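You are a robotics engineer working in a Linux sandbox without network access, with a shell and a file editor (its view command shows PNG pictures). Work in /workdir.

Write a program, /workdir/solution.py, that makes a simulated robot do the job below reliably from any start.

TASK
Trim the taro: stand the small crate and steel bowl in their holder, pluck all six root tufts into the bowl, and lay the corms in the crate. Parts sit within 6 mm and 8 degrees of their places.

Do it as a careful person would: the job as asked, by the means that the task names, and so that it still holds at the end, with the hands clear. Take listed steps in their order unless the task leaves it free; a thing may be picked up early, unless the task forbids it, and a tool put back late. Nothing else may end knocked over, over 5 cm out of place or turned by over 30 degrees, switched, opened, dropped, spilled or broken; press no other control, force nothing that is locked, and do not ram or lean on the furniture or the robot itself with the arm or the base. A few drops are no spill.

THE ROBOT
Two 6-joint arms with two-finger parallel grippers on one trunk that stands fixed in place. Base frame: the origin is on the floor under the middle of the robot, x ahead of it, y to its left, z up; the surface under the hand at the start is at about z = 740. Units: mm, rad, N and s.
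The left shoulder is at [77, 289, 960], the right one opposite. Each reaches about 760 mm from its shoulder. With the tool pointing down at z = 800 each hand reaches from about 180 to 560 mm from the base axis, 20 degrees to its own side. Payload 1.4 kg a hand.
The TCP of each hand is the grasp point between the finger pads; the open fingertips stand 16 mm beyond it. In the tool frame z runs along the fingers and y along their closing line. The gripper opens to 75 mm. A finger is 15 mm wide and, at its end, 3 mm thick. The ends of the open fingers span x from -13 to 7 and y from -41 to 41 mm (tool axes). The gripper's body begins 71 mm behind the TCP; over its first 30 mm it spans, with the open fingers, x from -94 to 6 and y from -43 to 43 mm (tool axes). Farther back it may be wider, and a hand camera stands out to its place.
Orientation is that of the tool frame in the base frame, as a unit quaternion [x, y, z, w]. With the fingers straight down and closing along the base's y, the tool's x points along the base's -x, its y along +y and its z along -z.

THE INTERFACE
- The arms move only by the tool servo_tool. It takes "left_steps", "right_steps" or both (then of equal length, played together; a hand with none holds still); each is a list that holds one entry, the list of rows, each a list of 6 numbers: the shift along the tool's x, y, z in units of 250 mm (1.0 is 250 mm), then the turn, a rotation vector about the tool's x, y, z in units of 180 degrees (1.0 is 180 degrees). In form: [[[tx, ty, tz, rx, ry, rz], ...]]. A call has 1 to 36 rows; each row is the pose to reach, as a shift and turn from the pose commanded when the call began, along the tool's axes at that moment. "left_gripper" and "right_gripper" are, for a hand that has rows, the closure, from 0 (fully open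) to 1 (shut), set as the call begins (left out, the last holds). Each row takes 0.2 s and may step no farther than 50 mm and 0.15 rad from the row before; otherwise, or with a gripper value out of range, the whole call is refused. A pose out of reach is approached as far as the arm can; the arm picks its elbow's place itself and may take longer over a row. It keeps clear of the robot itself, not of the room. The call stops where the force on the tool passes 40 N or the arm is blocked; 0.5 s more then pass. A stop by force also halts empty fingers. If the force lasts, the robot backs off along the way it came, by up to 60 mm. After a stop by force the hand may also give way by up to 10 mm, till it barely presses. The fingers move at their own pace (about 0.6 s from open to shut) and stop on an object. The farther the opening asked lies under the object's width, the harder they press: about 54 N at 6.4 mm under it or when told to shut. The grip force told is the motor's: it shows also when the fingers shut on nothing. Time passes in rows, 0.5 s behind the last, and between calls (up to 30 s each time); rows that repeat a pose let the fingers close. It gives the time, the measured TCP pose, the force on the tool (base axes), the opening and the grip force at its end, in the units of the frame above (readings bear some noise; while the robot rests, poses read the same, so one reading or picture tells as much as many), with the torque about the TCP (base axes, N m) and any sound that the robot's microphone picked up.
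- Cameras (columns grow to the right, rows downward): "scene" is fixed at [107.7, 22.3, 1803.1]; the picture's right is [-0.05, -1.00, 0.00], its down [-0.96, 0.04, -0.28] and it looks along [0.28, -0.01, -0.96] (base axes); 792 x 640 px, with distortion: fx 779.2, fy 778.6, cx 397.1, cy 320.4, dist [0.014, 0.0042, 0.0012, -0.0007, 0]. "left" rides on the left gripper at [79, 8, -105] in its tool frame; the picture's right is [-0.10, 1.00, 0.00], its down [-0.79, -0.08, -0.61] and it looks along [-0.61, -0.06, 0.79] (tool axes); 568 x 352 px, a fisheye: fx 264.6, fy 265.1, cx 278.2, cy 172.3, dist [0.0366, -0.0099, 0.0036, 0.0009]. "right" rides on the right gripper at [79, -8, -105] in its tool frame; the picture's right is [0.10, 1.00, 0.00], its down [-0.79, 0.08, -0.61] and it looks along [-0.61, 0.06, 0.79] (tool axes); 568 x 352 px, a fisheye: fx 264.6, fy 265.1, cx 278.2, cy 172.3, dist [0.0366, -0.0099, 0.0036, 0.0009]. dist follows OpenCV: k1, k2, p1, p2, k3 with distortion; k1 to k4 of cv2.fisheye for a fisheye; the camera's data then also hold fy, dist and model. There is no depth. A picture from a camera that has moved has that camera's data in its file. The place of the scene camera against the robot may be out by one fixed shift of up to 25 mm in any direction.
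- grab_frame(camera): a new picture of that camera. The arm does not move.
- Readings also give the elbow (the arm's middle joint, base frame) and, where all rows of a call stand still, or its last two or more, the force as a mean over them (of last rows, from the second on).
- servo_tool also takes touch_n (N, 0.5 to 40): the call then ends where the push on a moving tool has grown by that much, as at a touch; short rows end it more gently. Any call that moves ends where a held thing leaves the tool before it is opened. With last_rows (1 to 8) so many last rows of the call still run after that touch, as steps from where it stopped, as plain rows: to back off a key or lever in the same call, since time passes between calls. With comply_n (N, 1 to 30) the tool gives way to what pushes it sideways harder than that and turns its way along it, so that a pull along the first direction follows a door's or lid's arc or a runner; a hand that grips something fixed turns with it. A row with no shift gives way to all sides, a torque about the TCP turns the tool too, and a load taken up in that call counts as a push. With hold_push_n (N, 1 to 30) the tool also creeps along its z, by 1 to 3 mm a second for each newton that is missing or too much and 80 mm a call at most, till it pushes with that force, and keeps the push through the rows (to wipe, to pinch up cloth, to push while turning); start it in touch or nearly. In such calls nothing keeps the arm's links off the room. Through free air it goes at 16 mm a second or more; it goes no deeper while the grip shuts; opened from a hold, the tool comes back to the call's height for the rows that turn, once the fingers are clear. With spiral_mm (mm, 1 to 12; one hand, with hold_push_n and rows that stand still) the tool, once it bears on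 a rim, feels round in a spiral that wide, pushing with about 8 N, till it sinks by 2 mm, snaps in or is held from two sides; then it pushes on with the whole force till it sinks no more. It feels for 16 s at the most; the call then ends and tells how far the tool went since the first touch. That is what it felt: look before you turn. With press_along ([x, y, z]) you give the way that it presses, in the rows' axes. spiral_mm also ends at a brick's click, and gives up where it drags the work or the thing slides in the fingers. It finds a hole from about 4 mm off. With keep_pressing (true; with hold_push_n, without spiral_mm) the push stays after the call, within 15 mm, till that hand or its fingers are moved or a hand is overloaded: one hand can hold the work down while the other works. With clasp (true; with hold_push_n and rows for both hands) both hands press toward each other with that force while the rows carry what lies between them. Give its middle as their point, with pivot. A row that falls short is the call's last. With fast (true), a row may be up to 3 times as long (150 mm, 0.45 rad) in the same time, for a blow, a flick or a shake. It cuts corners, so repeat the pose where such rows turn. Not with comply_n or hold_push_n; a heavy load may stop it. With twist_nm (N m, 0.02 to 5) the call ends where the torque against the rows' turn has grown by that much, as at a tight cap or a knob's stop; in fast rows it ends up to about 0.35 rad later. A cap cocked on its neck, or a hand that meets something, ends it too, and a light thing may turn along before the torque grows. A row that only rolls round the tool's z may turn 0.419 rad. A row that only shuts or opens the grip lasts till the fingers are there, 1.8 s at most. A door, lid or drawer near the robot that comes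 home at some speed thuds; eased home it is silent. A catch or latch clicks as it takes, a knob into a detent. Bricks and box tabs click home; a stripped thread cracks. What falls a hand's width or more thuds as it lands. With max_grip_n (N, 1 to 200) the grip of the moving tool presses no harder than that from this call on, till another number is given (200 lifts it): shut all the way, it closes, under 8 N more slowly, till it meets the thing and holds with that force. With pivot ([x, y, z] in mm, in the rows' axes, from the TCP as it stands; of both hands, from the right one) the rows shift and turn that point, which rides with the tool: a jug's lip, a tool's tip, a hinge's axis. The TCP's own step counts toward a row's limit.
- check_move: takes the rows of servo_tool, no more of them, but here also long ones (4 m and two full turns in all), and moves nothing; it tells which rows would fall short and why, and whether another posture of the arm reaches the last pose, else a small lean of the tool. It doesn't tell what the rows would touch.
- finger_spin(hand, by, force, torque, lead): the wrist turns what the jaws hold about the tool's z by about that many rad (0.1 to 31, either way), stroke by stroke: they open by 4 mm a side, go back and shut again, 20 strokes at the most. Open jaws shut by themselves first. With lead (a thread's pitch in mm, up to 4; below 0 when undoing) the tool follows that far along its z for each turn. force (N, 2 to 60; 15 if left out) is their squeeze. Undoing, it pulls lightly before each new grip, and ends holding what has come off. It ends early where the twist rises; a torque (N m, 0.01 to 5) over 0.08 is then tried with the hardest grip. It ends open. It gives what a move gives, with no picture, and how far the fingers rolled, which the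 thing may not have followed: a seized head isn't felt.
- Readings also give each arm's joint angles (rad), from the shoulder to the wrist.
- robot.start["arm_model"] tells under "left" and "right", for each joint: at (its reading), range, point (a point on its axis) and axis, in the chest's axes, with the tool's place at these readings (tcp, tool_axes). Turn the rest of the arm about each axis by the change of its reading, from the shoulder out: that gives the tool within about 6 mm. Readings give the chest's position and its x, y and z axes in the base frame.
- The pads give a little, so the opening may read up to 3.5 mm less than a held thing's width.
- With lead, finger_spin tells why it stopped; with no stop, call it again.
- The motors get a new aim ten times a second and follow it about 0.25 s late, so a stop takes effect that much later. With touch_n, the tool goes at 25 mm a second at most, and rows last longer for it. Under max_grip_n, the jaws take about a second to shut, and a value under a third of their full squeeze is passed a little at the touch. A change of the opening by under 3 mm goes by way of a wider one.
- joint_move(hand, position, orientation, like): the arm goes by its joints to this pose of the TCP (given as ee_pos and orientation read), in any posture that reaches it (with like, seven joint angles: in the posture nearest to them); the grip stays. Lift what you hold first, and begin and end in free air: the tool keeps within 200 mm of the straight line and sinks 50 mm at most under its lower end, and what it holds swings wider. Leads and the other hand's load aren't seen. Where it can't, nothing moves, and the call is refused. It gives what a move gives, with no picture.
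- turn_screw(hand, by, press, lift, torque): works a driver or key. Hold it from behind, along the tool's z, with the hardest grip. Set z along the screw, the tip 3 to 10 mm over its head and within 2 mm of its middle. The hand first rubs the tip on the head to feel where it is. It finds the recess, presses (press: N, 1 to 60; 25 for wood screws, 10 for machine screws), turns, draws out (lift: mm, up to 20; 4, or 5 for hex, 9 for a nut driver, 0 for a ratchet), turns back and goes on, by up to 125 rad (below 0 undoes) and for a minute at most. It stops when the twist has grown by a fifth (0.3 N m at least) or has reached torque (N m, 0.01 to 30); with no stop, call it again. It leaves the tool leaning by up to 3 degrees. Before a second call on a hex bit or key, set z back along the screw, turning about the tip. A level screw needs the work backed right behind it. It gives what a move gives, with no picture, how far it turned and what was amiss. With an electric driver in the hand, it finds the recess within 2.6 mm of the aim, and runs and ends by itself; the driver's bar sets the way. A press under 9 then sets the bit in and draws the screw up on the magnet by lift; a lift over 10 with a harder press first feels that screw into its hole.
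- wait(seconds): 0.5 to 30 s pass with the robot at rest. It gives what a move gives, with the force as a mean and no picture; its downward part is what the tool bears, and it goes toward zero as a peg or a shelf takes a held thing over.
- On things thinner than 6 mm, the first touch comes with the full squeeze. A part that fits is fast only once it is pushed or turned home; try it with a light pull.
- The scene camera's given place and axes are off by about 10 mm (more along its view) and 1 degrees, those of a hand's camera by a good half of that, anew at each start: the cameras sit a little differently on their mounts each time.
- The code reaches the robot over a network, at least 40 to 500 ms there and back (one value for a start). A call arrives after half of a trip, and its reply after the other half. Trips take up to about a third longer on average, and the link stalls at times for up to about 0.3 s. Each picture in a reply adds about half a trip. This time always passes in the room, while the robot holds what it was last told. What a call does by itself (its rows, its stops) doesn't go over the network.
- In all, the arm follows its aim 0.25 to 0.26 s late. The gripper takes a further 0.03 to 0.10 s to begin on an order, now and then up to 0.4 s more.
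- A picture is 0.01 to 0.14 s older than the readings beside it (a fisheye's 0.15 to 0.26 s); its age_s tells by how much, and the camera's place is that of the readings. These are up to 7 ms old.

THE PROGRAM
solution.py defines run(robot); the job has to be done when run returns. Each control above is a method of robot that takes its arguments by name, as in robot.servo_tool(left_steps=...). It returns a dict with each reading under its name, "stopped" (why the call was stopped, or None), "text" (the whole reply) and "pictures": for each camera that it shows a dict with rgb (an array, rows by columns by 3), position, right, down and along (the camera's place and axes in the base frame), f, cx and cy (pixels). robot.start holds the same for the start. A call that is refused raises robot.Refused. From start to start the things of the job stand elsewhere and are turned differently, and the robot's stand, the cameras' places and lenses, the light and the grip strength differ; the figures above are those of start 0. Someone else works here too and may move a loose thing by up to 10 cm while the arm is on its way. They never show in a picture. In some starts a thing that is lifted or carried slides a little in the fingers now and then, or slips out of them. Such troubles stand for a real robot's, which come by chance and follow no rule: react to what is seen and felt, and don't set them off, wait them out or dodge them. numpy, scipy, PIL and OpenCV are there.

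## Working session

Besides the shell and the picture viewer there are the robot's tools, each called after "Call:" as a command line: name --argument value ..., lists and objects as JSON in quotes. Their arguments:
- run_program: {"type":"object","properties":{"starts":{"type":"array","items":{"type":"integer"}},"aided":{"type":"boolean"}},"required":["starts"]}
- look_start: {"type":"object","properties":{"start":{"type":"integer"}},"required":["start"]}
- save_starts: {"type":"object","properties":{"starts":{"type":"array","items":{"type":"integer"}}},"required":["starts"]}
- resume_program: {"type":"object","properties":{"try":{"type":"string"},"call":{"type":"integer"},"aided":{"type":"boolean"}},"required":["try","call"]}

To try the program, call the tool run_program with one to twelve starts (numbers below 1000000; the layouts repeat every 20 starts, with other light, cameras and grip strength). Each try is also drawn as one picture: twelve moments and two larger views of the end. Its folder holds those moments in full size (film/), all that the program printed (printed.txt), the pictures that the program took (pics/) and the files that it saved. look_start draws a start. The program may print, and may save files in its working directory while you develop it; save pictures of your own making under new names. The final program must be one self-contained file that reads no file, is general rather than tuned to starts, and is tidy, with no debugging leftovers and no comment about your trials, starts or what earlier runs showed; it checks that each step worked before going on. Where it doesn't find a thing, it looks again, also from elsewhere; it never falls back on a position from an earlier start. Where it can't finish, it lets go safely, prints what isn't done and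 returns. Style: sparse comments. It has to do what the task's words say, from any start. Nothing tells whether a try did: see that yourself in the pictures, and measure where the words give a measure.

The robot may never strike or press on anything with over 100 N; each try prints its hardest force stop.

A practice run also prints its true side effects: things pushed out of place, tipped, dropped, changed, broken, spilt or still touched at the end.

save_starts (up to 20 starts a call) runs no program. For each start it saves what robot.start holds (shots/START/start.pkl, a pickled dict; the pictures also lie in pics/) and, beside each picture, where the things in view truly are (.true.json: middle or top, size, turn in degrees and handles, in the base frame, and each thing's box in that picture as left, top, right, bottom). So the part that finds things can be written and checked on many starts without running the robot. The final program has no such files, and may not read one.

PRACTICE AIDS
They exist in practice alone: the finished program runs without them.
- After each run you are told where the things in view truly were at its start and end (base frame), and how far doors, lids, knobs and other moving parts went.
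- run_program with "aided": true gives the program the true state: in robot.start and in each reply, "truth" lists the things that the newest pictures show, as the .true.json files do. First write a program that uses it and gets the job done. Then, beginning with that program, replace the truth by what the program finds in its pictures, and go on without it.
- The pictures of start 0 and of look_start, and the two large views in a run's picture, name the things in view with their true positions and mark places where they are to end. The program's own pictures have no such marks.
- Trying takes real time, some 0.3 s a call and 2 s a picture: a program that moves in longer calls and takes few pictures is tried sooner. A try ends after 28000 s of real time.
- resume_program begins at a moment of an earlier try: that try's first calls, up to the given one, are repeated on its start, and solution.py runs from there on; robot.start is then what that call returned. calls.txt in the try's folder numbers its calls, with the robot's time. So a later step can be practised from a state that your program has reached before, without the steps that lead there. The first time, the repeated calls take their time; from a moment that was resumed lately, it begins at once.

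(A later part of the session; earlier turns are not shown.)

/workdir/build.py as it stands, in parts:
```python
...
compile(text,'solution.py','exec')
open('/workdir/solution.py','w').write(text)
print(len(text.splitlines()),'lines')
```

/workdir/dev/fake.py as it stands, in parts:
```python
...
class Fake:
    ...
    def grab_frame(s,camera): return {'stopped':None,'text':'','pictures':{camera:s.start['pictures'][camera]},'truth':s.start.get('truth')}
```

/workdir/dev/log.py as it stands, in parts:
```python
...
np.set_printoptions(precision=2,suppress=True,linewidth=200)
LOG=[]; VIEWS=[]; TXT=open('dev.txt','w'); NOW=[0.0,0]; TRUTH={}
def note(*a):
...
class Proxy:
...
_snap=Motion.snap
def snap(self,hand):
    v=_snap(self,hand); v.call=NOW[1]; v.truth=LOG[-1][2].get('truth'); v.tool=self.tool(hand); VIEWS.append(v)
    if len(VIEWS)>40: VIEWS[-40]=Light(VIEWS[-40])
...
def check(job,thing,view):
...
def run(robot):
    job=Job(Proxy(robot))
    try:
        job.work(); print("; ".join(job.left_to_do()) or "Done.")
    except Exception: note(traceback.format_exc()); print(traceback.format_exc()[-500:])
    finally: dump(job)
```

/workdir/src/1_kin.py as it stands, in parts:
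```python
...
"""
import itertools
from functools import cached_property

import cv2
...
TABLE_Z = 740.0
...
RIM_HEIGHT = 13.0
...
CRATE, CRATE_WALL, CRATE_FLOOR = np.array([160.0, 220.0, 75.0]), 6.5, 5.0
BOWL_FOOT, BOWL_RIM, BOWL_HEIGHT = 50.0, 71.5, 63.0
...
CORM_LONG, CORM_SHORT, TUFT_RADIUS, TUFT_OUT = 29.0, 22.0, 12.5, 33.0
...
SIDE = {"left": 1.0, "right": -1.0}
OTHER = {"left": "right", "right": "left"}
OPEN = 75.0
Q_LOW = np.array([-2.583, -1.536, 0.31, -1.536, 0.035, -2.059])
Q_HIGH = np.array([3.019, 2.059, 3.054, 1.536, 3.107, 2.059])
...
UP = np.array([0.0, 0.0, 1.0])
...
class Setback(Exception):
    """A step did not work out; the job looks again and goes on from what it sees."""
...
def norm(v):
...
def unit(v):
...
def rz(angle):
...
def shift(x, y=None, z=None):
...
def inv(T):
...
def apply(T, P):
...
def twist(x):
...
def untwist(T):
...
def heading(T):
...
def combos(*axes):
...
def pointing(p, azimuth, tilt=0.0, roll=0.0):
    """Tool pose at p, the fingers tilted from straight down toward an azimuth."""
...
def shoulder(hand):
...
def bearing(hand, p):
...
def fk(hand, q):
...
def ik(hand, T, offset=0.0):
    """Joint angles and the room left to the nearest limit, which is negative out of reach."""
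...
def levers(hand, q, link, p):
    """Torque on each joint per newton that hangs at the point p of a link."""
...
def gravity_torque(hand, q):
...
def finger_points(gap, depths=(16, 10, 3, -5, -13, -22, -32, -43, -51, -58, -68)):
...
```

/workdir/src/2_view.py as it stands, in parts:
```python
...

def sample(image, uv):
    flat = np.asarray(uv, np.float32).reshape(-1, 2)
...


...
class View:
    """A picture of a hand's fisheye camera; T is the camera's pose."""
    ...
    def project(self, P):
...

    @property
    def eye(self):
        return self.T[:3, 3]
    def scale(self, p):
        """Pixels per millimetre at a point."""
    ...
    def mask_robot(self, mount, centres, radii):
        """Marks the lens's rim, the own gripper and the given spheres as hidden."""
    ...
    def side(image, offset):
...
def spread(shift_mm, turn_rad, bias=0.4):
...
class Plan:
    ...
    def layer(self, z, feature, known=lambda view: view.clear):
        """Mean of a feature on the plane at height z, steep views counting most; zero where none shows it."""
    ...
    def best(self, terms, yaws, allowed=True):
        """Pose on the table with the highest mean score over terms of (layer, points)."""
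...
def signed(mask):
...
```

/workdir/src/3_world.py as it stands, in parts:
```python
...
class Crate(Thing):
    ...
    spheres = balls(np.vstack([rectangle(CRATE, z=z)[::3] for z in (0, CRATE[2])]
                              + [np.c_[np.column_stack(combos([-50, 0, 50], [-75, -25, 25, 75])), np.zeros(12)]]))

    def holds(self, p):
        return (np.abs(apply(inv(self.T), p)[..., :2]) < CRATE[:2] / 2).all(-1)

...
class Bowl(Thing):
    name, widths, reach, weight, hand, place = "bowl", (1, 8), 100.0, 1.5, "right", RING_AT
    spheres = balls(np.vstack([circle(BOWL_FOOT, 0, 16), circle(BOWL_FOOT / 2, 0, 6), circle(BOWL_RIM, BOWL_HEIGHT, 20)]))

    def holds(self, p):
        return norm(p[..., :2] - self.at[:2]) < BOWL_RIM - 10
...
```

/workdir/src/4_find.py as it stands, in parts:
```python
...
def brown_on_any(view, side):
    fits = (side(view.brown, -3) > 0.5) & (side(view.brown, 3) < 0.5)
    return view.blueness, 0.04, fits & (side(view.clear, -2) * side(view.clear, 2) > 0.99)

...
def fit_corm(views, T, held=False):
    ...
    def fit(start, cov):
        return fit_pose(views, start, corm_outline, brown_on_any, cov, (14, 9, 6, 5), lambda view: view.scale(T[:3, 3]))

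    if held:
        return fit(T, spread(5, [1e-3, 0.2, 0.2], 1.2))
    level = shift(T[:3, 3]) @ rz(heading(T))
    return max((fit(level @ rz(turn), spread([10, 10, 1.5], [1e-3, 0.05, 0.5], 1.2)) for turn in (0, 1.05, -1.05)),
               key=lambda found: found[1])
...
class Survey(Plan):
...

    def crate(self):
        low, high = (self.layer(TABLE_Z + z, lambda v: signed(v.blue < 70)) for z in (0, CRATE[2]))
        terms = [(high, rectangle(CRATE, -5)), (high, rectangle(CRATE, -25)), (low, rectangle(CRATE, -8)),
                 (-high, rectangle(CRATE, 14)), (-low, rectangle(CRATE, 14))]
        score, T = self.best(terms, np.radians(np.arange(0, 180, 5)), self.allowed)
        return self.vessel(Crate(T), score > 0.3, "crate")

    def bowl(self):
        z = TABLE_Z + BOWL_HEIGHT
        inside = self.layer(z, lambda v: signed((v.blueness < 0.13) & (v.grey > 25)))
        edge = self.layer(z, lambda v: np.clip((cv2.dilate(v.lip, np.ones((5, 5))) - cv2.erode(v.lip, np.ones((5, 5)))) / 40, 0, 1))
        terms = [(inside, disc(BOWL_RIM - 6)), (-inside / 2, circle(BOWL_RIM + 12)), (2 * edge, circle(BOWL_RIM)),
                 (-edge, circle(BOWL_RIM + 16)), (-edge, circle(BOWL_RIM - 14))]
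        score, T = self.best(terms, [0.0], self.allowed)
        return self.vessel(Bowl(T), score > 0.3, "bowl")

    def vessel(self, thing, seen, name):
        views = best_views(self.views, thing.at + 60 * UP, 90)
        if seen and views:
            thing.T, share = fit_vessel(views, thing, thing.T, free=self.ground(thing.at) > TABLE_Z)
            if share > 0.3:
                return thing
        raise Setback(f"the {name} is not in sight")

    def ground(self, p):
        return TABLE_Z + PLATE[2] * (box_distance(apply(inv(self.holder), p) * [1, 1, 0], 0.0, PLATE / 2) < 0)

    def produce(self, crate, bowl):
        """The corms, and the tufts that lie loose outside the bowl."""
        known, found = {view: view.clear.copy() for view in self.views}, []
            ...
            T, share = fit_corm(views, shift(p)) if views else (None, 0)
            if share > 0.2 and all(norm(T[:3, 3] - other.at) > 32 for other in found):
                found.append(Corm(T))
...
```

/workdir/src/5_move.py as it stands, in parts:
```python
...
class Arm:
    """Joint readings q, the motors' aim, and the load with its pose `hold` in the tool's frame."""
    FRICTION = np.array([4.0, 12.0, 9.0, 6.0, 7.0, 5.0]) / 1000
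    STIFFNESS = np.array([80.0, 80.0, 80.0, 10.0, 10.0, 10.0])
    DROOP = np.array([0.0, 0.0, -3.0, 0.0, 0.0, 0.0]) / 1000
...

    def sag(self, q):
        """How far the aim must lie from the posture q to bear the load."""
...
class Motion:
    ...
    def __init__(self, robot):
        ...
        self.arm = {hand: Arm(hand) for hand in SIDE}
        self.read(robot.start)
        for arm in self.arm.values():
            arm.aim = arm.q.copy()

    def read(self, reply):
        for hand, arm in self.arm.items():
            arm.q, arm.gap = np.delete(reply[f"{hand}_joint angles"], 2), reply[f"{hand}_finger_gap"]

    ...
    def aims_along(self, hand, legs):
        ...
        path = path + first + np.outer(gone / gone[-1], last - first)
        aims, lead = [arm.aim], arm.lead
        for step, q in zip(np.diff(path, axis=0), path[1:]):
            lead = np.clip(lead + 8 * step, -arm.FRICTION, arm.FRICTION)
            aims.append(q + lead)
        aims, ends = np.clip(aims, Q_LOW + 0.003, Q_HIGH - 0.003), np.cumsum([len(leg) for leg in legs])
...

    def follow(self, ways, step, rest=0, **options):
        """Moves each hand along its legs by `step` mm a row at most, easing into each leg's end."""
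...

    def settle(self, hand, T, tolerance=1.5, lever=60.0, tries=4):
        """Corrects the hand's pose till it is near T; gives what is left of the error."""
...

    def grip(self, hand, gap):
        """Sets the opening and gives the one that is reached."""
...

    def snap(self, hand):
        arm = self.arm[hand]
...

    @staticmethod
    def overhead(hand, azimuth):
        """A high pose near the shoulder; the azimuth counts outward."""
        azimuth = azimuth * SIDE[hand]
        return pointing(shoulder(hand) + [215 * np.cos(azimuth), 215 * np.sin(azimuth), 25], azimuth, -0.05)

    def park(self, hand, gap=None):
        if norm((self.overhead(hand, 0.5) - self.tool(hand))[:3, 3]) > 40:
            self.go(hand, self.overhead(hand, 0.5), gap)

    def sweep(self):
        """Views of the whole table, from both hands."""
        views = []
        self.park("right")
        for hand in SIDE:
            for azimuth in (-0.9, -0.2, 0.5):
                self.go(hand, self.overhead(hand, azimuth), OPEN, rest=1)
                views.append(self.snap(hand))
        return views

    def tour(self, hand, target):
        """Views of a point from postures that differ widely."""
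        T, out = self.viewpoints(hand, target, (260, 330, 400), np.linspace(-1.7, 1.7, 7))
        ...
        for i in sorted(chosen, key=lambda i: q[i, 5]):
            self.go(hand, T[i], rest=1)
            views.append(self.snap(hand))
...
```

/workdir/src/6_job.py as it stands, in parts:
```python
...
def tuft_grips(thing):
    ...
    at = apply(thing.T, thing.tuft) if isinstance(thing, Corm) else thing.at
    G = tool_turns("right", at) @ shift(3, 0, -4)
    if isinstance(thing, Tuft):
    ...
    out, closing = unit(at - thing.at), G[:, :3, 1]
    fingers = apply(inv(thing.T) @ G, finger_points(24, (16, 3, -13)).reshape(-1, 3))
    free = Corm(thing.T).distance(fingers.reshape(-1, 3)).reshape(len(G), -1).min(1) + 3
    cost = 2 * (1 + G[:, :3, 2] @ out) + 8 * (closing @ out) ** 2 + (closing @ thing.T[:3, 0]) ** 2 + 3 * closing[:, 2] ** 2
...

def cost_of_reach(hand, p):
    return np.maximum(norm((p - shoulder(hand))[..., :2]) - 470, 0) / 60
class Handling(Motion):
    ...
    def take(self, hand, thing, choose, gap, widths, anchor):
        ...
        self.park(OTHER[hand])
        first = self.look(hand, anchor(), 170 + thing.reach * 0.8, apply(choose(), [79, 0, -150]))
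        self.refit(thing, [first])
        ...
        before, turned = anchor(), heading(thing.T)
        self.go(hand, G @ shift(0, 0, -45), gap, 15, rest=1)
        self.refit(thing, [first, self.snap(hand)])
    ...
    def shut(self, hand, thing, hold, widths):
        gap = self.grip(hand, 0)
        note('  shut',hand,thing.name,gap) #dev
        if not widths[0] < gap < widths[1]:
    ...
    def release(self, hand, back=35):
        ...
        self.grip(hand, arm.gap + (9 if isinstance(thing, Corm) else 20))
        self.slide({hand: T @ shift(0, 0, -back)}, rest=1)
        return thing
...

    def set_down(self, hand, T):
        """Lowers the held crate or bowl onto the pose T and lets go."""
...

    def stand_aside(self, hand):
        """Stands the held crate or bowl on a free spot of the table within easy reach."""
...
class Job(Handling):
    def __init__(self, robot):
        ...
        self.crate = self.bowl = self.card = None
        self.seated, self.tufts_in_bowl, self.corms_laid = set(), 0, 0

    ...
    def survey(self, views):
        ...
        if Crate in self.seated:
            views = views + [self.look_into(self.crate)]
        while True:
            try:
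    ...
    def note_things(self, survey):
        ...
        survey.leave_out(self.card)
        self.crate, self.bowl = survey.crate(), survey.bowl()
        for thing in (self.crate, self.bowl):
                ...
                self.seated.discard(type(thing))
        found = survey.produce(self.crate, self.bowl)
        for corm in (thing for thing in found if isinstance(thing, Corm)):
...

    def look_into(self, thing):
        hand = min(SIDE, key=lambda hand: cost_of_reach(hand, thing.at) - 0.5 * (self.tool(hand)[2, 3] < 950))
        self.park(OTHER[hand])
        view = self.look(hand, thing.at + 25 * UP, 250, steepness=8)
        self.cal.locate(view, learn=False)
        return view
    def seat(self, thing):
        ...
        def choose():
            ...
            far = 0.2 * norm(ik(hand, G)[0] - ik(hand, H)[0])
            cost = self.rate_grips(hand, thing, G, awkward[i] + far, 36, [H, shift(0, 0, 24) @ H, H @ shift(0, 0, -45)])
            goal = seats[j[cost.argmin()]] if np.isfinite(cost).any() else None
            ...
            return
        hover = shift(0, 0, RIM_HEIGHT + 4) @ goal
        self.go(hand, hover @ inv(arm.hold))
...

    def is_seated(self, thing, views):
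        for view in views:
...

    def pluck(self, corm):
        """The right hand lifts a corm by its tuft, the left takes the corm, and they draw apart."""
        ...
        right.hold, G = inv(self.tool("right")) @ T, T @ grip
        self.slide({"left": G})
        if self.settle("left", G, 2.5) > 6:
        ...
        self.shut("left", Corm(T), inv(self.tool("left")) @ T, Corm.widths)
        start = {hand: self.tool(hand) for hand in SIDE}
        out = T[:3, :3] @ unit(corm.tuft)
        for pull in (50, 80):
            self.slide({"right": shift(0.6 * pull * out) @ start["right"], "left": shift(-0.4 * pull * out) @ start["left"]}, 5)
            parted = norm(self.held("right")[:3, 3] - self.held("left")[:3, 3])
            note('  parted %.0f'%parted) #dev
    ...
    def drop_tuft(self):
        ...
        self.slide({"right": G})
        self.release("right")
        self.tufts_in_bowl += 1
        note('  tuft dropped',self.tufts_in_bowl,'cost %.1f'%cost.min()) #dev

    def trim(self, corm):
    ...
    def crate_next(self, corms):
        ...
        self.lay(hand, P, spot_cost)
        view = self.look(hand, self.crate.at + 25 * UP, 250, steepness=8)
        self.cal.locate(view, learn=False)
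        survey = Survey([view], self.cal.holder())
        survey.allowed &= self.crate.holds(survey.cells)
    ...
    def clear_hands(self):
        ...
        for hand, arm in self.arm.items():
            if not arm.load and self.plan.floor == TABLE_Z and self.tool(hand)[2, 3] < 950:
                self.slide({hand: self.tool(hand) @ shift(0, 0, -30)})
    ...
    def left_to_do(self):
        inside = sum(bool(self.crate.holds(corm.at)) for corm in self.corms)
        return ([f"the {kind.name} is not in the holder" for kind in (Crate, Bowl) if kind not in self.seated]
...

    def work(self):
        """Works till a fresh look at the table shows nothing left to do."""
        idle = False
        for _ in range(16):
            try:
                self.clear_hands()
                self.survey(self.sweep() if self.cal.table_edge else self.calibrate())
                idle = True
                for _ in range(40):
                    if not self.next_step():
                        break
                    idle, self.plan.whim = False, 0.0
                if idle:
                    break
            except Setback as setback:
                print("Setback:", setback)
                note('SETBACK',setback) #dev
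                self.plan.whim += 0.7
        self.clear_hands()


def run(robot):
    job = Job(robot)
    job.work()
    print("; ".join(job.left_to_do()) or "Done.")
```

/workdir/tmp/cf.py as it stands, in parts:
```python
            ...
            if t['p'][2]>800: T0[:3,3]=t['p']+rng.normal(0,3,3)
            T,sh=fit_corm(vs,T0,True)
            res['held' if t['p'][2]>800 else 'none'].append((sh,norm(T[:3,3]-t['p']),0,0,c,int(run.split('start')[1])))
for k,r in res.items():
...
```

View /workdir/tmp/a.png

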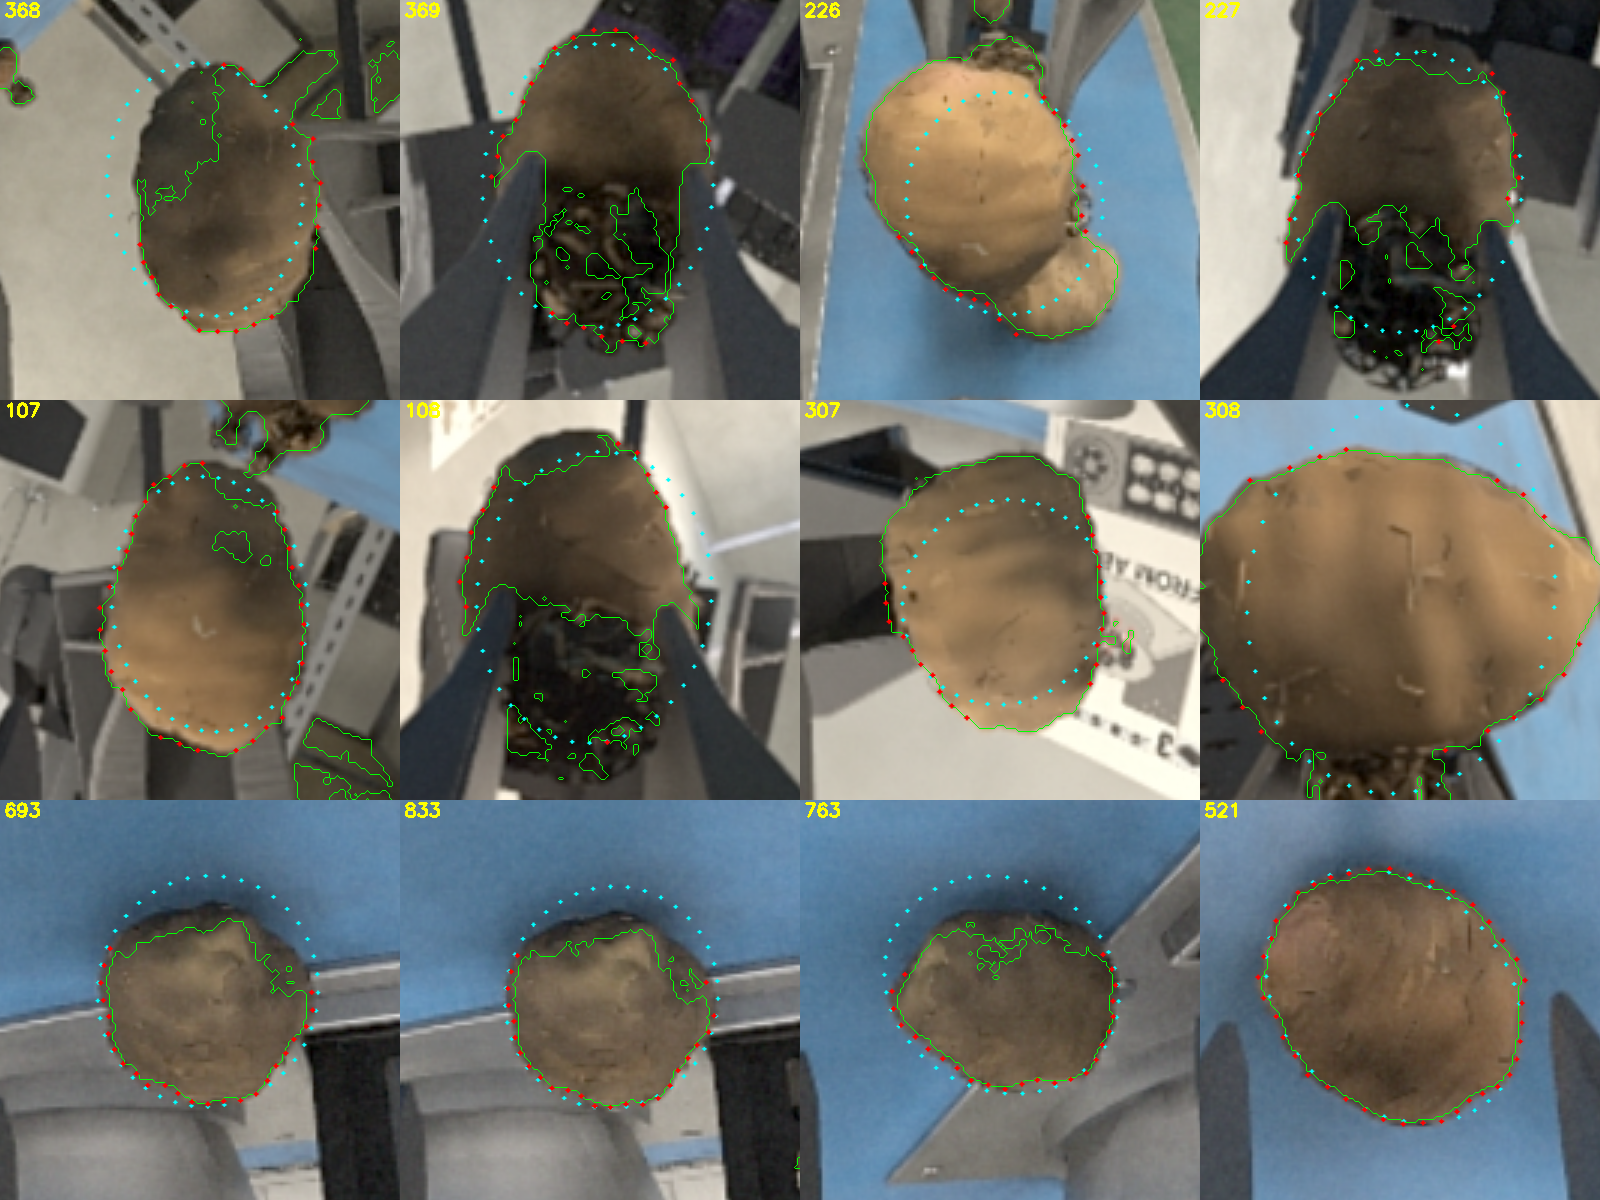

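```bash
cd /workdir && python - <<'E'
p='/workdir/src/4_find.py'; s=open(p).read()
s=s.replace('''    fits = (side(view.brown, -3) > 0.5) & (side(view.brown, 3) < 0.5)
''','''    inner, outer = side(view.blueness, -3), side(view.blueness, 3)
    fits = (inner < -0.03) & (outer - inner > 0.08) & (outer > -0.17)
''')
open(p,'w').write(s)
p='/workdir/tmp/cf.py'; s=open(p).read()
s=s.replace('''            T,sh=fit_corm(vs,T0,True)
''','''            k=min(R.truth(R.view(max(x for x in R.calls if x<c-1)),'taro corm'),key=lambda u:norm(u['p']-R.raw[max(x for x in R.calls if x<c-1)]['tool'][:3,3]))
            G=R.raw[max(x for x in R.calls if x<c-1)]['tool']; T0[:3,:3]=(tool@inv(G)@rz(k['a']))[:3,:3]
            T,sh=fit_corm(vs[:1],T0,True)
''')
open(p,'w').write(s)
E
time python tmp/cf.py 007_start0 007_start1 007_start7 007_start10
```

```text
table 180
[[ 0.3   0.42  0.65  0.95  1.  ]
 [ 0.16  0.45  2.63  6.55 10.56]
 [ 0.16  0.54  2.38  6.01  8.68]
 [ 0.01  1.02  8.51 42.22 88.37]]
[[  0.3    7.31 521.    10.  ]
 [  0.35   6.04 180.     1.  ]
 [  0.38   1.97 452.     0.  ]
 [  0.38   2.72 228.     0.  ]]
held 33
[[0.07 0.24 0.5  0.77 0.93]
 [1.03 1.7  3.87 6.32 7.53]
 [0.   0.   0.   0.   0.  ]
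 [0.   0.   0.   0.   0.  ]]
[[  0.07   7.53 189.     1.  ]
 [  0.23   3.32 369.     1.  ]
 [  0.25   3.77 108.     0.  ]
 [  0.28   2.94 334.     7.  ]]
none 186
[[  0.     0.     0.     0.08   0.55]
 [  0.     0.     0.     0.   142.86]
 [  0.     0.     0.     0.     0.  ]
 [  0.     0.     0.     0.     0.  ]]
[[  0.55   0.   370.    10.  ]
 [  0.2    0.   301.     0.  ]
 [  0.15   0.   419.     7.  ]
 [  0.12 125.95 164.     7.  ]]
real	0m26.130s
user	0m25.319s
sys	0m0.405s
```

```bash
cd /workdir && python - <<'E'
p='/workdir/src/4_find.py'; s=open(p).read()
s=s.replace('''cov, (14, 9, 6, 5), lambda view: view.scale(T[:3, 3]))''','''cov, (7, 5, 4, 4), lambda view: 2 * view.scale(T[:3, 3]))''')
s=s.replace('spread(5, [1e-3, 0.2, 0.2], 1.2)','spread(6, [1e-3, 0.3, 0.3], 0.7)').replace('spread([10, 10, 1.5], [1e-3, 0.05, 0.5], 1.2)','spread([15, 15, 1.5], [1e-3, 0.05, 0.7], 0.7)')
open(p,'w').write(s)
E
time python tmp/cf.py 007_start0 007_start1 007_start7 007_start10
```

```text
table 180
[[ 0.57  0.62  0.87  1.    1.  ]
 [ 0.2   0.61  2.38  5.93 10.75]
 [ 0.15  0.52  2.25  5.45  6.62]
 [ 0.01  1.1   6.85 25.68 67.9 ]]
[[  0.57   4.22 761.    10.  ]
 [  0.57   4.26 294.    10.  ]
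 [  0.6    4.13 233.     0.  ]
 [  0.6    1.3  484.     0.  ]]
held 33
[[0.15 0.41 0.75 0.93 1.  ]
 [0.93 1.4  3.95 6.31 7.26]
 [0.   0.   0.   0.   0.  ]
 [0.   0.   0.   0.   0.  ]]
[[  0.15   7.26 189.     1.  ]
 [  0.35   5.24 300.     7.  ]
 [  0.45   1.52 341.     1.  ]
 [  0.45   3.6  227.     1.  ]]
none 186
[[  0.     0.     0.     0.12   0.68]
 [  0.     0.     0.     0.   143.66]
 [  0.     0.     0.     0.     0.  ]
 [  0.     0.     0.     0.     0.  ]]
[[  0.68   0.   370.    10.  ]
 [  0.38   0.   301.     0.  ]
 [  0.28   0.   212.     7.  ]
 [  0.25   0.   419.     7.  ]]
real	0m28.305s
user	0m28.156s
sys	0m0.211s
```

```bash
cd /workdir && cat > tmp/a1.py <<'E'
exec(open('/workdir/tmp/dev.py').read())
ims=[]
for run,cs in (('007_start1',(188,340)),('007_start7',(299,)),('007_start10',(370,))):
    R=Run(run)
    for c in cs:
        v=R.view(c); im=R.img(c); im=(255*(im/255.)**.7).astype(np.uint8)
        cs_,_=cv2.findContours(v.brown.astype(np.uint8),cv2.RETR_LIST,cv2.CHAIN_APPROX_NONE); cv2.drawContours(im,cs_,-1,(0,255,0),1)
        for t in R.truth(v,'taro corm'): dot(im,v.project(t['p']))
        ims.append(im)
grid(ims,2,1.3)
E
python tmp/a1.py
```

```text
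(no output)
```

View /workdir/tmp/a.png

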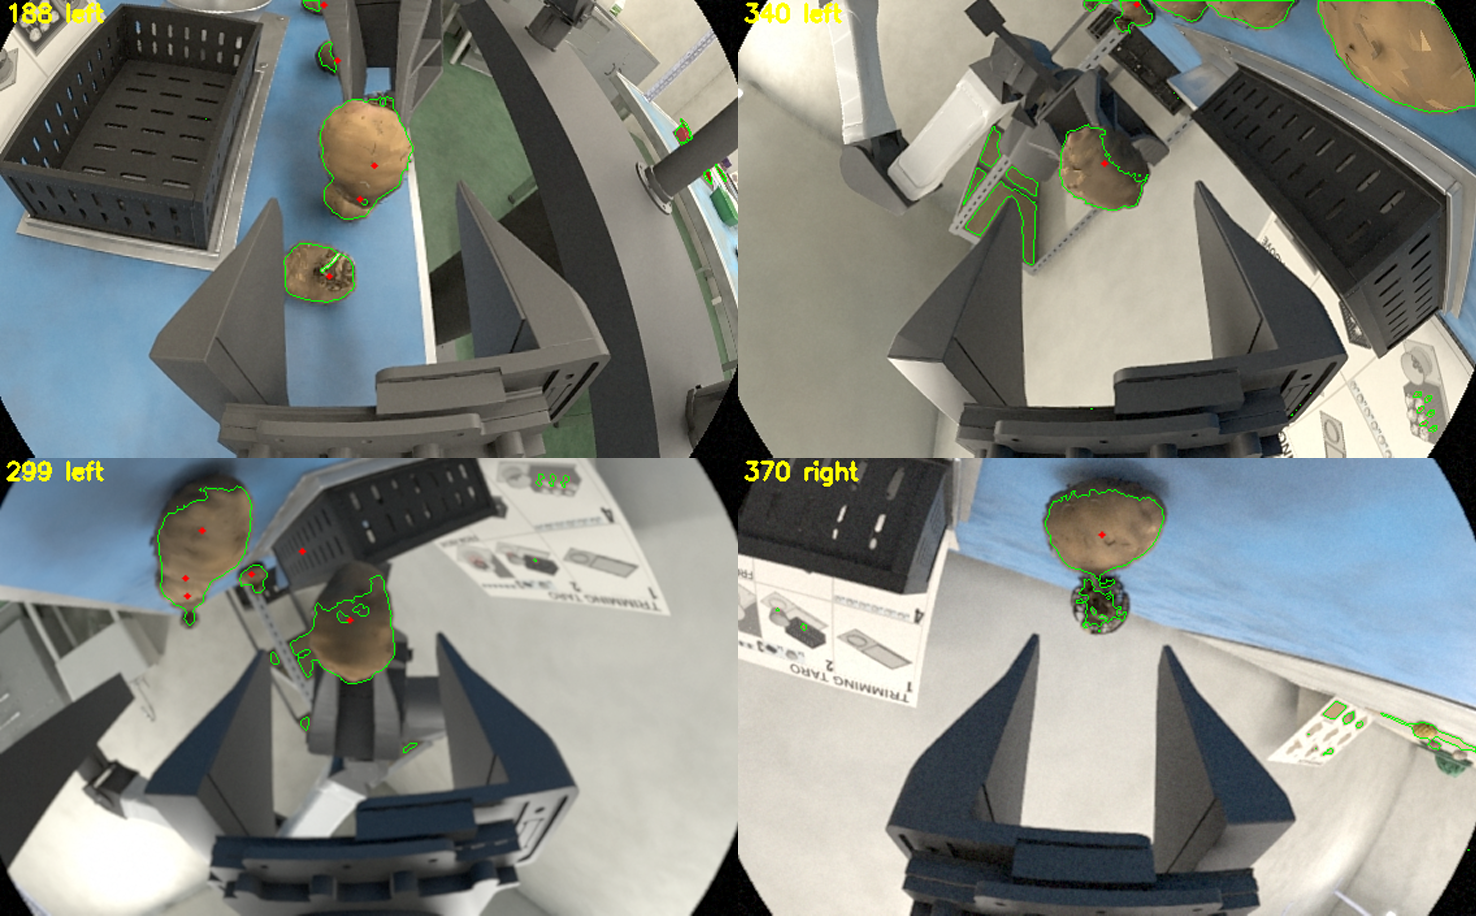

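```bash
cd /workdir && cp -r src /workdir/src_007 && python - <<'E'
def edit(p,pairs):
    s=open(p).read()
    for a,b in pairs:
        if isinstance(a,tuple):
            i=s.index(a[0]); j=s.index(a[1],i) if a[1] else len(s); s=s[:i]+b+s[j:]
        else:
            assert s.count(a)==1,(a,s.count(a)); s=s.replace(a,b)
    open(p,'w').write(s)
open('/workdir/tmp/ed.py','w').write('''def edit(p,pairs):
    p='/workdir/'+p; s=open(p).read()
    for a,b in pairs:
        if isinstance(a,tuple):
            i=s.index(a[0]); j=s.index(a[1],i) if a[1] else len(s); s=s[:i]+b+s[j:]
        else:
            assert s.count(a)==1,(a,s.count(a)); s=s.replace(a,b)
    open(p,'w').write(s)
''')
edit('/workdir/src/1_kin.py',[('import itertools\n','import itertools\nfrom contextlib import suppress\n')])
edit('/workdir/src/5_move.py',[
('''    FRICTION = np.array([4.0, 12.0, 9.0, 6.0, 7.0, 5.0]) / 1000
''','''    FRICTION = np.array([4.0, 7.0, 3.5, 5.0, 4.5, 5.0]) / 1000
    FRICTION_PER_NM = np.array([0.0, 0.7, 1.0, 4.0, 6.0, 6.0]) / 1000
'''),
(('    def sag(self, q):','    @property\n    def lead'),'''    def burden(self, q):
        return self.weight * levers(self.hand, q, 6, self.hold[:3, 3]) if self.load else 0.0

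    def sag(self, q):
        """How far the aim must lie from the posture q to bear the load."""
        return self.DROOP - self.burden(q) / self.STIFFNESS

    def friction(self, q):
        return self.FRICTION + self.FRICTION_PER_NM * np.abs(gravity_torque(self.hand, q) + self.burden(q))

'''),
('''        self.read(robot.start)
''','''        self.heard = ""
        self.read(robot.start)
'''),
('''    def read(self, reply):
''','''    def read(self, reply):
        self.heard += str(reply.get("heard", ""))
'''),
('''        aims, lead = [arm.aim], arm.lead
        for step, q in zip(np.diff(path, axis=0), path[1:]):
            lead = np.clip(lead + 8 * step, -arm.FRICTION, arm.FRICTION)
''','''        aims, lead, friction = [arm.aim], arm.lead, arm.friction(path[-1])
        for step, q in zip(np.diff(path, axis=0), path[1:]):
            lead = np.clip(lead + 8 * step, -friction, friction)
'''),
(('    def follow(','    def go('),'''    @staticmethod
    def paced(hand, aims, step):
        """Rows along a path of aims that go `step` mm at most, and gather and lose speed gently."""
        T = fk(hand, aims)
        d = untwist(inv(T[:-1]) @ T[1:])
        turned = np.maximum(norm(d[:, 3:]), np.abs(np.diff(aims, axis=0)).max(1))
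        effort = np.r_[0, np.cumsum(np.maximum(norm(d[:, :3]) / step, turned / min(0.135, step / 150)) + 1e-9)]
        for count in itertools.count(2):
            middles = np.arange(count) + 0.5
            speed = np.minimum(1, min(0.8, 13 / step) * np.minimum(middles, count - middles))
            if speed.sum() >= effort[-1]:
                at = np.cumsum(speed) / speed.sum() * effort[-1]
                return list(np.column_stack([np.interp(at, effort, a) for a in aims.T]))

    def follow(self, ways, step, rest=0, **options):
        """Moves each hand along its legs, and then rests for some rows."""
        rows = {hand: sum((self.paced(hand, aims, step) for aims in self.aims_along(hand, legs)), [])
                for hand, legs in ways.items()}
        count = max(len(r) for r in rows.values()) + rest
        self.servo({hand: np.array(r + r[-1:] * (count - len(r))) for hand, r in rows.items()}, **options)

'''),
(('    def settle(','    def grip('),'''    def settle(self, hand, T, tolerance=1.5, point=np.eye(4), lever=60.0):
        """Corrects the hand's pose till a point that rides with it is as at T; gives what is left of the error."""
        arm, weights = self.arm[hand], np.repeat([1, lever], 3)
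        for attempt in range(5):
            miss = untwist(inv(self.tool(hand) @ point) @ T @ point) * weights
            if norm(miss) < tolerance + 0.25 * attempt or attempt == 4:
                return norm(miss[:3])
            J = (untwist(inv(fk(hand, arm.q) @ point) @ fk(hand, arm.q + 1e-4 * np.eye(6)) @ point) * weights / 1e-4).T
            options, friction = [], arm.friction(arm.q)
            for free in itertools.product((0, 1), repeat=6):
                A = J * free
                step = np.linalg.solve(A.T @ A + 1200 * np.eye(6), A.T @ miss)
                reversals = norm(J.T) * friction @ (step * arm.lead < 0)
                options.append((norm(miss - J @ step) + 0.08 * reversals + 0.03 * sum(free), step))
            step = min(options, key=lambda o: o[0])[1]
            step = step / max(1, np.abs(step).max() / 0.04)
            slack = np.sign(step) * np.clip(0.85 * friction - np.sign(step) * arm.lead, 0, 2 * friction)
            aim = np.clip(arm.aim + step + slack, Q_LOW + 0.003, Q_HIGH - 0.003)
            self.servo({hand: arm.aim + np.outer([0.55, 0.9, 1, 1], aim - arm.aim)})

'''),
(('    def snap(','    @staticmethod\n    def overhead'),'''    def snap(self, hand, mask_other=True):
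        arm = self.arm[hand]
        picture = self.robot.grab_frame(camera=hand)["pictures"][hand]
        view = View(picture, hand, arm.posture, arm.gap, self.cal.gain[hand])
        view.T = self.cal.camera(hand, arm.posture)
        view.beside = self.beside(hand, load=False) if mask_other else (np.zeros((0, 3)), np.zeros(0))
        view.mask_robot(self.cal.mount[hand], *view.beside)
        return view

    def viewpoints(self, hand, target, distances, rolls, above=0.2):
        """Tool poses whose camera has a point somewhat above its picture's middle, and the lines from there to the camera."""
        swing, tilt, roll, distance = combos(np.linspace(-0.9, 0.9, 5), np.linspace(-0.45, 1.2, 12), rolls, distances)
        T = pointing(np.zeros(3), bearing(hand, target) + swing, tilt, roll)
        camera = T @ self.cal.mount[hand]
        out = -distance[:, None] * (camera[:, :3, :3] @ unit([0, -above, 1]))
        T[:, :3, 3] = target + out - camera[:, :3, 3]
        return T, out

    def look(self, hand, points, distance, apart=None, steepness=2.0):
        """A view of some points from about that distance, steep and from another side than the point `apart`."""
        points, arm = np.atleast_2d(points), self.arm[hand]
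        target = points.mean(0)
        T, out = self.viewpoints(hand, target, distance * np.array([1, 1.2, 1.45, 1.75, 2.1]), np.linspace(-1.8, 1.8, 9), 0.36)
        cost = 0.3 * norm(ik(hand, T)[0] - self.joints(hand)) + 3 * norm(out) / distance + 4 * steepness * (1 - unit(out)[:, 2]) ** 2
        cost += 8 * hidden(apply(inv(T @ self.cal.mount[hand]), points)).mean(1)
        if apart is not None:
            cost += 25 * np.maximum(unit(out) @ unit(apart - target) - 0.82, 0)
        cost = self.plan.rate(hand, [(T, arm.spheres(OPEN) + [0, 0, 0, 15])], cost, other=self.beside(hand))
        self.go(hand, T[cheapest(cost, "look from")], rest=2 * (arm.gap > OPEN - 3))
        if arm.gap <= OPEN - 3:
            self.grip(hand, OPEN)
        return self.snap(hand)

'''),
('self.overhead(hand, azimuth), OPEN, rest=1)','self.overhead(hand, azimuth), OPEN, rest=2)'),
('self.go(hand, T[i], rest=1)','self.go(hand, T[i], rest=2)'),
('''        for hand in SIDE:
            self.plan.offset[hand] = cal.offset(hand, np.array([0.3, 0.7, 1.4, 0.7, 1.5, 0.0]))
''','''        for hand in SIDE:
            self.plan.offset[hand] = cal.offset(hand, np.array([0.3, 0.7, 1.4, 0.7, 1.5, 0.0]))
        self.calibrated = True
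'''),
('        self.heard = ""\n','        self.heard, self.calibrated = "", False\n'),
])
edit('/workdir/src/2_view.py',[
('def sample(image, uv):','''def hidden(P):
    """Which points, given in a hand camera's frame, lie outside its picture or behind the open fingers."""
    u, v = np.moveaxis(unit(P[..., :2]) * np.arctan2(norm(P[..., :2]), P[..., 2])[..., None], -1, 0)
    return (np.abs(u) > 0.85) | (v < -0.6) | (v > 0.3) | ((v > -0.19) & (np.abs(u) > 0.2))


def sample(image, uv):''')])
edit('/workdir/src/4_find.py',[
('''        return fit(T, spread(6, [1e-3, 0.3, 0.3], 0.7))
    level = shift(T[:3, 3]) @ rz(heading(T))
    return max((fit(level @ rz(turn), spread([15, 15, 1.5], [1e-3, 0.05, 0.7], 0.7)) for turn in (0, 1.05, -1.05)),
               key=lambda found: found[1])
''','''        aside = 8 * np.array([[0, 0], [1, 0], [-1, 0], [0, 1], [0, -1]]) @ views[0].T[:3, :2].T
        fits = [fit(start, spread(6, [1e-3, 0.3, 0.3], 0.7)) for start in shift(aside) @ T]
    else:
        turns = rz(heading(T) + np.array([0, 1.05, -1.05]))
        fits = [fit(start, spread([15, 15, 1.5], [1e-3, 0.05, 0.7], 0.7)) for start in shift(T[:3, 3]) @ turns]
    return max(fits, key=lambda found: found[1])
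'''),
(('    def crate(self):','    def ground('),'''    def crate(self):
        low, high = (self.layer(TABLE_Z + z, lambda v: signed(v.blue < 70)) for z in (0, CRATE[2]))
        terms = [(high, rectangle(CRATE, -5)), (high, rectangle(CRATE, -25)), (low, rectangle(CRATE, -8)),
                 (-high, rectangle(CRATE, 14)), (-low, rectangle(CRATE, 14))]
        return self.best(terms, np.radians(np.arange(0, 180, 5)), self.allowed)

    def bowl(self):
        z = TABLE_Z + BOWL_HEIGHT
        inside = self.layer(z, lambda v: signed((v.blueness < 0.13) & (v.grey > 25)))
        edge = self.layer(z, lambda v: np.clip((cv2.dilate(v.lip, np.ones((5, 5))) - cv2.erode(v.lip, np.ones((5, 5)))) / 40, 0, 1))
        terms = [(inside, disc(BOWL_RIM - 6)), (-inside / 2, circle(BOWL_RIM + 12)), (2 * edge, circle(BOWL_RIM)),
                 (-edge, circle(BOWL_RIM + 16)), (-edge, circle(BOWL_RIM - 14))]
        return self.best(terms, [0.0], self.allowed)

    def vessel(self, kind, last):
        """The crate or the bowl, where it was seen last or else anywhere; None if it isn't in sight."""
        def near(T, least):
            views = best_views(self.views, T[:3, 3] + 60 * UP, 90)
            T, share = fit_vessel(views, kind(T), T, free=self.ground(T[:3, 3]) > TABLE_Z) if views else (T, 0)
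            note('  vessel',kind.name,'share %.2f'%share,T[:3,3]) #dev
            return kind(T) if share > least else None

        found = last and near(shift(*last.at[:2], self.ground(last.at)) @ rz(heading(last.T)), 0.45)
        if not found:
            score, T = self.crate() if kind is Crate else self.bowl()
            found = near(T, 0.3) if score > 0.3 else None
        return found

'''),
('if share > 0.2 and all(','if share > 0.3 and all('),
])
edit('/workdir/src/3_world.py',[
('''    def holds(self, p):
        return (np.abs(''','''    inside = rectangle(CRATE, -25, CRATE_FLOOR + CORM_SHORT)[::4]

    def holds(self, p):
        return (np.abs('''),
('''np.zeros(12)]]))

    inside''','''np.zeros(12)]]))
    inside'''),
('''BOWL_HEIGHT, 20)]))
''','''BOWL_HEIGHT, 20)]))
    inside = circle(BOWL_FOOT, TUFT_RADIUS, 12)
'''),
])
edit('/workdir/src/6_job.py',[
('@ shift(3, 0, -4)','@ shift(3, 0, -8 if isinstance(thing, Corm) else -6)'),
("finger_points(24, (16, 3, -13)).reshape(-1, 3))\n    free = Corm(thing.T).distance(fingers.reshape(-1, 3)).reshape(len(G), -1).min(1) + 3",
 "finger_points(24, (16, 3, -13)).reshape(-1, 3))\n    free = Corm(thing.T).distance(fingers.reshape(-1, 3)).reshape(len(G), -1).min(1) + 1"),
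('self.go(hand, G @ shift(0, 0, -45), gap, 15, rest=1)','self.go(hand, G @ shift(0, 0, -45), gap, 15, rest=2)'),
('self.slide({hand: T @ shift(0, 0, -back)}, rest=1)','self.slide({hand: T @ shift(0, 0, -back)}, rest=2)'),
("first = self.look(hand, anchor(), 170 + thing.reach * 0.8,","first = self.look(hand, apply(thing.T, thing.spheres[:, :3]), 170 + thing.reach * 0.8,"),
('''        gap = self.grip(hand, 0)
''','''        self.heard = ""
        gap = self.grip(hand, 0)
'''),
(('    def set_down(','    def stand_aside('),'''    def set_down(self, hand, T, way=()):
        """Takes the held crate or bowl through the poses of a way onto the pose T, and lets go."""
        arm = self.arm[hand]
        for stop in way or [T]:
            self.slide({hand: stop @ inv(arm.hold)}, 7)
            note('  way',untwist(inv(T)@stop)[:3],untwist(inv(T)@self.held(hand))*[1,1,1,57,57,57]) #dev
        arm.weight = 0.0
        self.slide({hand: shift(0, 0, -3) @ T @ inv(arm.hold)}, 7)
        note('  down',untwist(inv(T)@self.held(hand))*[1,1,1,57,57,57]) #dev
        thing = self.release(hand, 45)
        thing.T = T
        self.plan.things.append(thing)

    def let_go(self, hand):
        """Lowers the load straight down and opens."""
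        spheres = moved(self.held(hand), self.arm[hand].load.spheres)
        room = np.minimum(self.plan.distance(spheres[:, :3]), spheres[:, 2] - TABLE_Z) - spheres[:, 3]
        self.slide({hand: shift(0, 0, -max(room.min(), 0)) @ self.tool(hand)}, 8)
        if room.min() < 5:
            self.plan.things.append(self.release(hand))

'''),
('self.seated, self.tufts_in_bowl, self.corms_laid = set(), 0, 0','self.seated, self.tufts_in_bowl = set(), 0'),
(('        self.crate, self.bowl = survey.crate(), survey.bowl()','        found = survey.produce'),'''        self.crate, self.bowl = self.vessel(survey, Crate, self.crate), self.vessel(survey, Bowl, self.bowl)
'''),
('''    def look_into(self, thing):
''','''    def vessel(self, survey, kind, last):
        thing = survey.vessel(kind, last)
        if kind in self.seated and (thing is None or norm((thing.T - self.seat_of(kind))[:2, 3]) < 12):
            return kind(self.seat_of(kind))
        if thing is None:
            raise Setback(f"the {kind.name} is not in sight")
        self.seated.discard(kind)
        return thing

    def look_into(self, thing, hand=None):
'''),
('''        hand = min(SIDE, key=lambda hand: cost_of_reach(hand, thing.at) - 0.5 * (self.tool(hand)[2, 3] < 950))
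        self.park(OTHER[hand])
        view = self.look(hand, thing.at + 25 * UP, 250, steepness=8)
''','''        hand = hand or min(SIDE, key=lambda hand: norm(thing.at - shoulder(hand)))
        self.park(OTHER[hand])
        view = self.look(hand, apply(thing.T, thing.inside), 130 + thing.reach * 0.8, steepness=12)
'''),
('''            views = views + [self.look_into(self.crate)]
''','''            views = views + [self.look_into(self.crate, hand) for hand in SIDE]
'''),
(('        hover = shift(0, 0, RIM_HEIGHT + 4) @ goal','    def is_seated('),'''        corner, way = way_in(thing, inv(arm.hold)[:3, 3])
        hover, *way = goal @ way
        self.go(hand, hover @ inv(arm.hold))
        for attempt in range(3):
            self.settle(hand, hover @ inv(arm.hold), 3.0, arm.hold @ shift(corner), 90)
            outline = apply(goal, thing.spheres[:, :3])
            views = [self.snap(watcher) if attempt else self.look(watcher, outline, 280, steepness=1), self.snap(hand)]
            for view in views:
                self.cal.locate(view)
            T, share = fit_vessel(views, thing, self.held(hand), free=True)
            note('  hover share %.2f'%share,'change',untwist(inv(self.held(hand))@T)*[1,1,1,57,57,57],'off',untwist(inv(hover)@T)*[1,1,1,57,57,57]) #dev
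            thing.T = T; check(self, thing, views[-1]) #dev
            if share < 0.3:
                raise Setback(f"the {thing.name} has shifted in the fingers")
            arm.hold = inv(self.tool(hand)) @ T
            if norm(apply(T, corner) - apply(hover, corner)) + 80 * norm(untwist(inv(hover) @ T)[3:]) < 8:
                break
        self.set_down(hand, goal, way)
        views = [self.snap(watcher), self.look(hand, outline, 270)]
        self.park(watcher)
        if not self.is_seated(thing, views):
            raise Setback(f"the {thing.name} does not sit in its place")

'''),
('def cost_of_reach(','''def way_in(thing, grip):
    """The foot's corner under the grip, and the poses by which it goes in first and is drawn to the rim for the rest to follow."""
    if isinstance(thing, Crate):
        side = np.copysign([1, 1, 0], grip)
        corner = side * CRATE / 2
    else:
        side = unit(grip * [1, 1, 0])
        corner = side * BOWL_FOOT
    tipped = shift(corner) @ twist(np.r_[0, 0, 0, 0.06 * np.cross(UP, side)]) @ shift(-corner)
    way = [shift(out * side + z * UP) @ tipped for out, z in ((-7, RIM_HEIGHT + 8), (-7, 3), (6, 2))]
    return corner, np.array(way + [shift(4 * side - UP)])


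def cost_of_reach('''),
('[H, shift(0, 0, 24) @ H, H @ shift(0, 0, -45)]','[H, shift(0, 0, 30) @ H, H @ shift(0, 0, -45)]'),
(('    def pluck(','        self.slide({"left": G})'),'''    def check_root(self):
        """Raises a Setback if the tuft in the right hand was heard to leave its corm."""
        right = self.arm["right"]
        if self.heard.rfind("pop") > self.heard.rfind("snap"):
            right.carry(Tuft(np.eye(4)), right.hold @ shift(right.load.tuft))
            raise Setback("the tuft came off before the corm was held")

    def pluck(self, corm):
        """The right hand lifts a corm by its tuft, the left takes the corm, and they draw apart."""
        left, right = self.arm["left"], self.arm["right"]
        self.take_tuft(corm)
        self.check_root()
        T, grip = self.meeting()
        self.go("right", T)
        self.go("left", self.held("right") @ grip @ shift(0, 0, -55), OPEN, 15, rest=2)
        self.check_root()
        T, share = fit_corm([self.snap("left", mask_other=False)], self.held("right"), held=True)
        note('  held share %.2f'%share,untwist(inv(self.held('right'))@T)) #dev
        corm.T = T; check(self, corm, VIEWS[-1]) #dev
        if share < 0.25:
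            raise Setback("the corm does not hang where it should")
        G = T @ grip
'''),
('''        start = {hand: self.tool(hand) for hand in SIDE}
''','''        start, apart = {hand: self.tool(hand) for hand in SIDE}, (self.held("right") - self.held("left"))[:3, 3]
'''),
('parted = norm(self.held("right")[:3, 3] - self.held("left")[:3, 3])','parted = norm((self.held("right") - self.held("left"))[:3, 3] - apart)'),
('''        self.release("right")
        self.tufts_in_bowl += 1
''','''        self.release("right")
        self.snap("right") #dev
        self.tufts_in_bowl += 1
'''),
('''        view = self.look(hand, self.crate.at + 25 * UP, 250, steepness=8)
        self.cal.locate(view, learn=False)
''','''        view = self.look_into(self.crate, hand)
'''),
('if not arm.load and self.plan.floor == TABLE_Z and','if not arm.load and self.calibrated and'),
('inside = sum(bool(self.crate.holds(corm.at)) for corm in self.corms)','inside = sum(bool(self.crate.holds(corm.at)) for corm in self.corms)'),
(('    def work(self):',None),'''    def work(self):
        """Works till a fresh look at the table shows nothing left to do."""
        fresh = surveyed = False
        for _ in range(70):
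            try:
                if not surveyed:
                    self.clear_hands()
                    self.survey(self.sweep() if self.calibrated else self.calibrate())
                    fresh = surveyed = True
                if self.next_step():
                    fresh, self.plan.whim = False, 0.0
                elif fresh:
                    return
                else:
                    surveyed = False
            except Setback as setback:
                print("Setback:", setback)
                note('SETBACK',setback) #dev
                surveyed = False
                self.plan.whim += 0.7

    def finish(self):
        for _ in range(3):
            with suppress(Setback):
                return self.clear_hands()
        for hand, arm in list(self.arm.items()) * 6:
            with suppress(Setback):
                self.let_go(hand) if arm.load else self.park(hand)


def run(robot):
    job = Job(robot)
    job.work()
    job.finish()
    print("; ".join(job.left_to_do()) or "Done.")
'''),
])
edit('/workdir/dev/log.py',[
('''def snap(self,hand):
    v=_snap(self,hand);''','''def snap(self,hand,*a,**k):
    v=_snap(self,hand,*a,**k);'''),
('job.work(); print(','job.work(); job.look_into(job.bowl,"right"); job.finish(); print('),
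('''    job=Job(Proxy(robot))
''','''    job=Job(Proxy(robot))
    import builtins; out=builtins.print
    globals()['print']=lambda *a,**k: None if a and a[0]=='Setback:' else out(*a,**k)
'''),
])
E
python build.py dev/log.py && python - <<'E'
exec(open('/workdir/solution.py').read().replace("open('dev.txt','w')","open('/tmp/dev.txt','w')"))
print(way_in(Crate(np.eye(4)),np.array([-76,3,60.]))[1][1].round(2))
P=np.array([[0,-.3,1],[.3,0,1],[0,0,1.]]); print(hidden(P), hidden(np.array([P,P])).shape)
print(np.array(Motion.paced('left',np.linspace([0,.5,1,.5,1.5,0],[.6,.5,1,.5,1.5,0],20),45))[:,0])
E
```

```text
1938 lines
[[ 1.    0.   -0.06  6.66]
 [ 0.    1.    0.06 -6.66]
 [ 0.06 -0.06  1.   14.39]
 [ 0.    0.    0.    1.  ]]
[False  True False] (2, 3)
[0.01 0.04 0.09 0.16 0.23 0.3  0.37 0.44 0.51 0.56 0.59 0.6 ]
```

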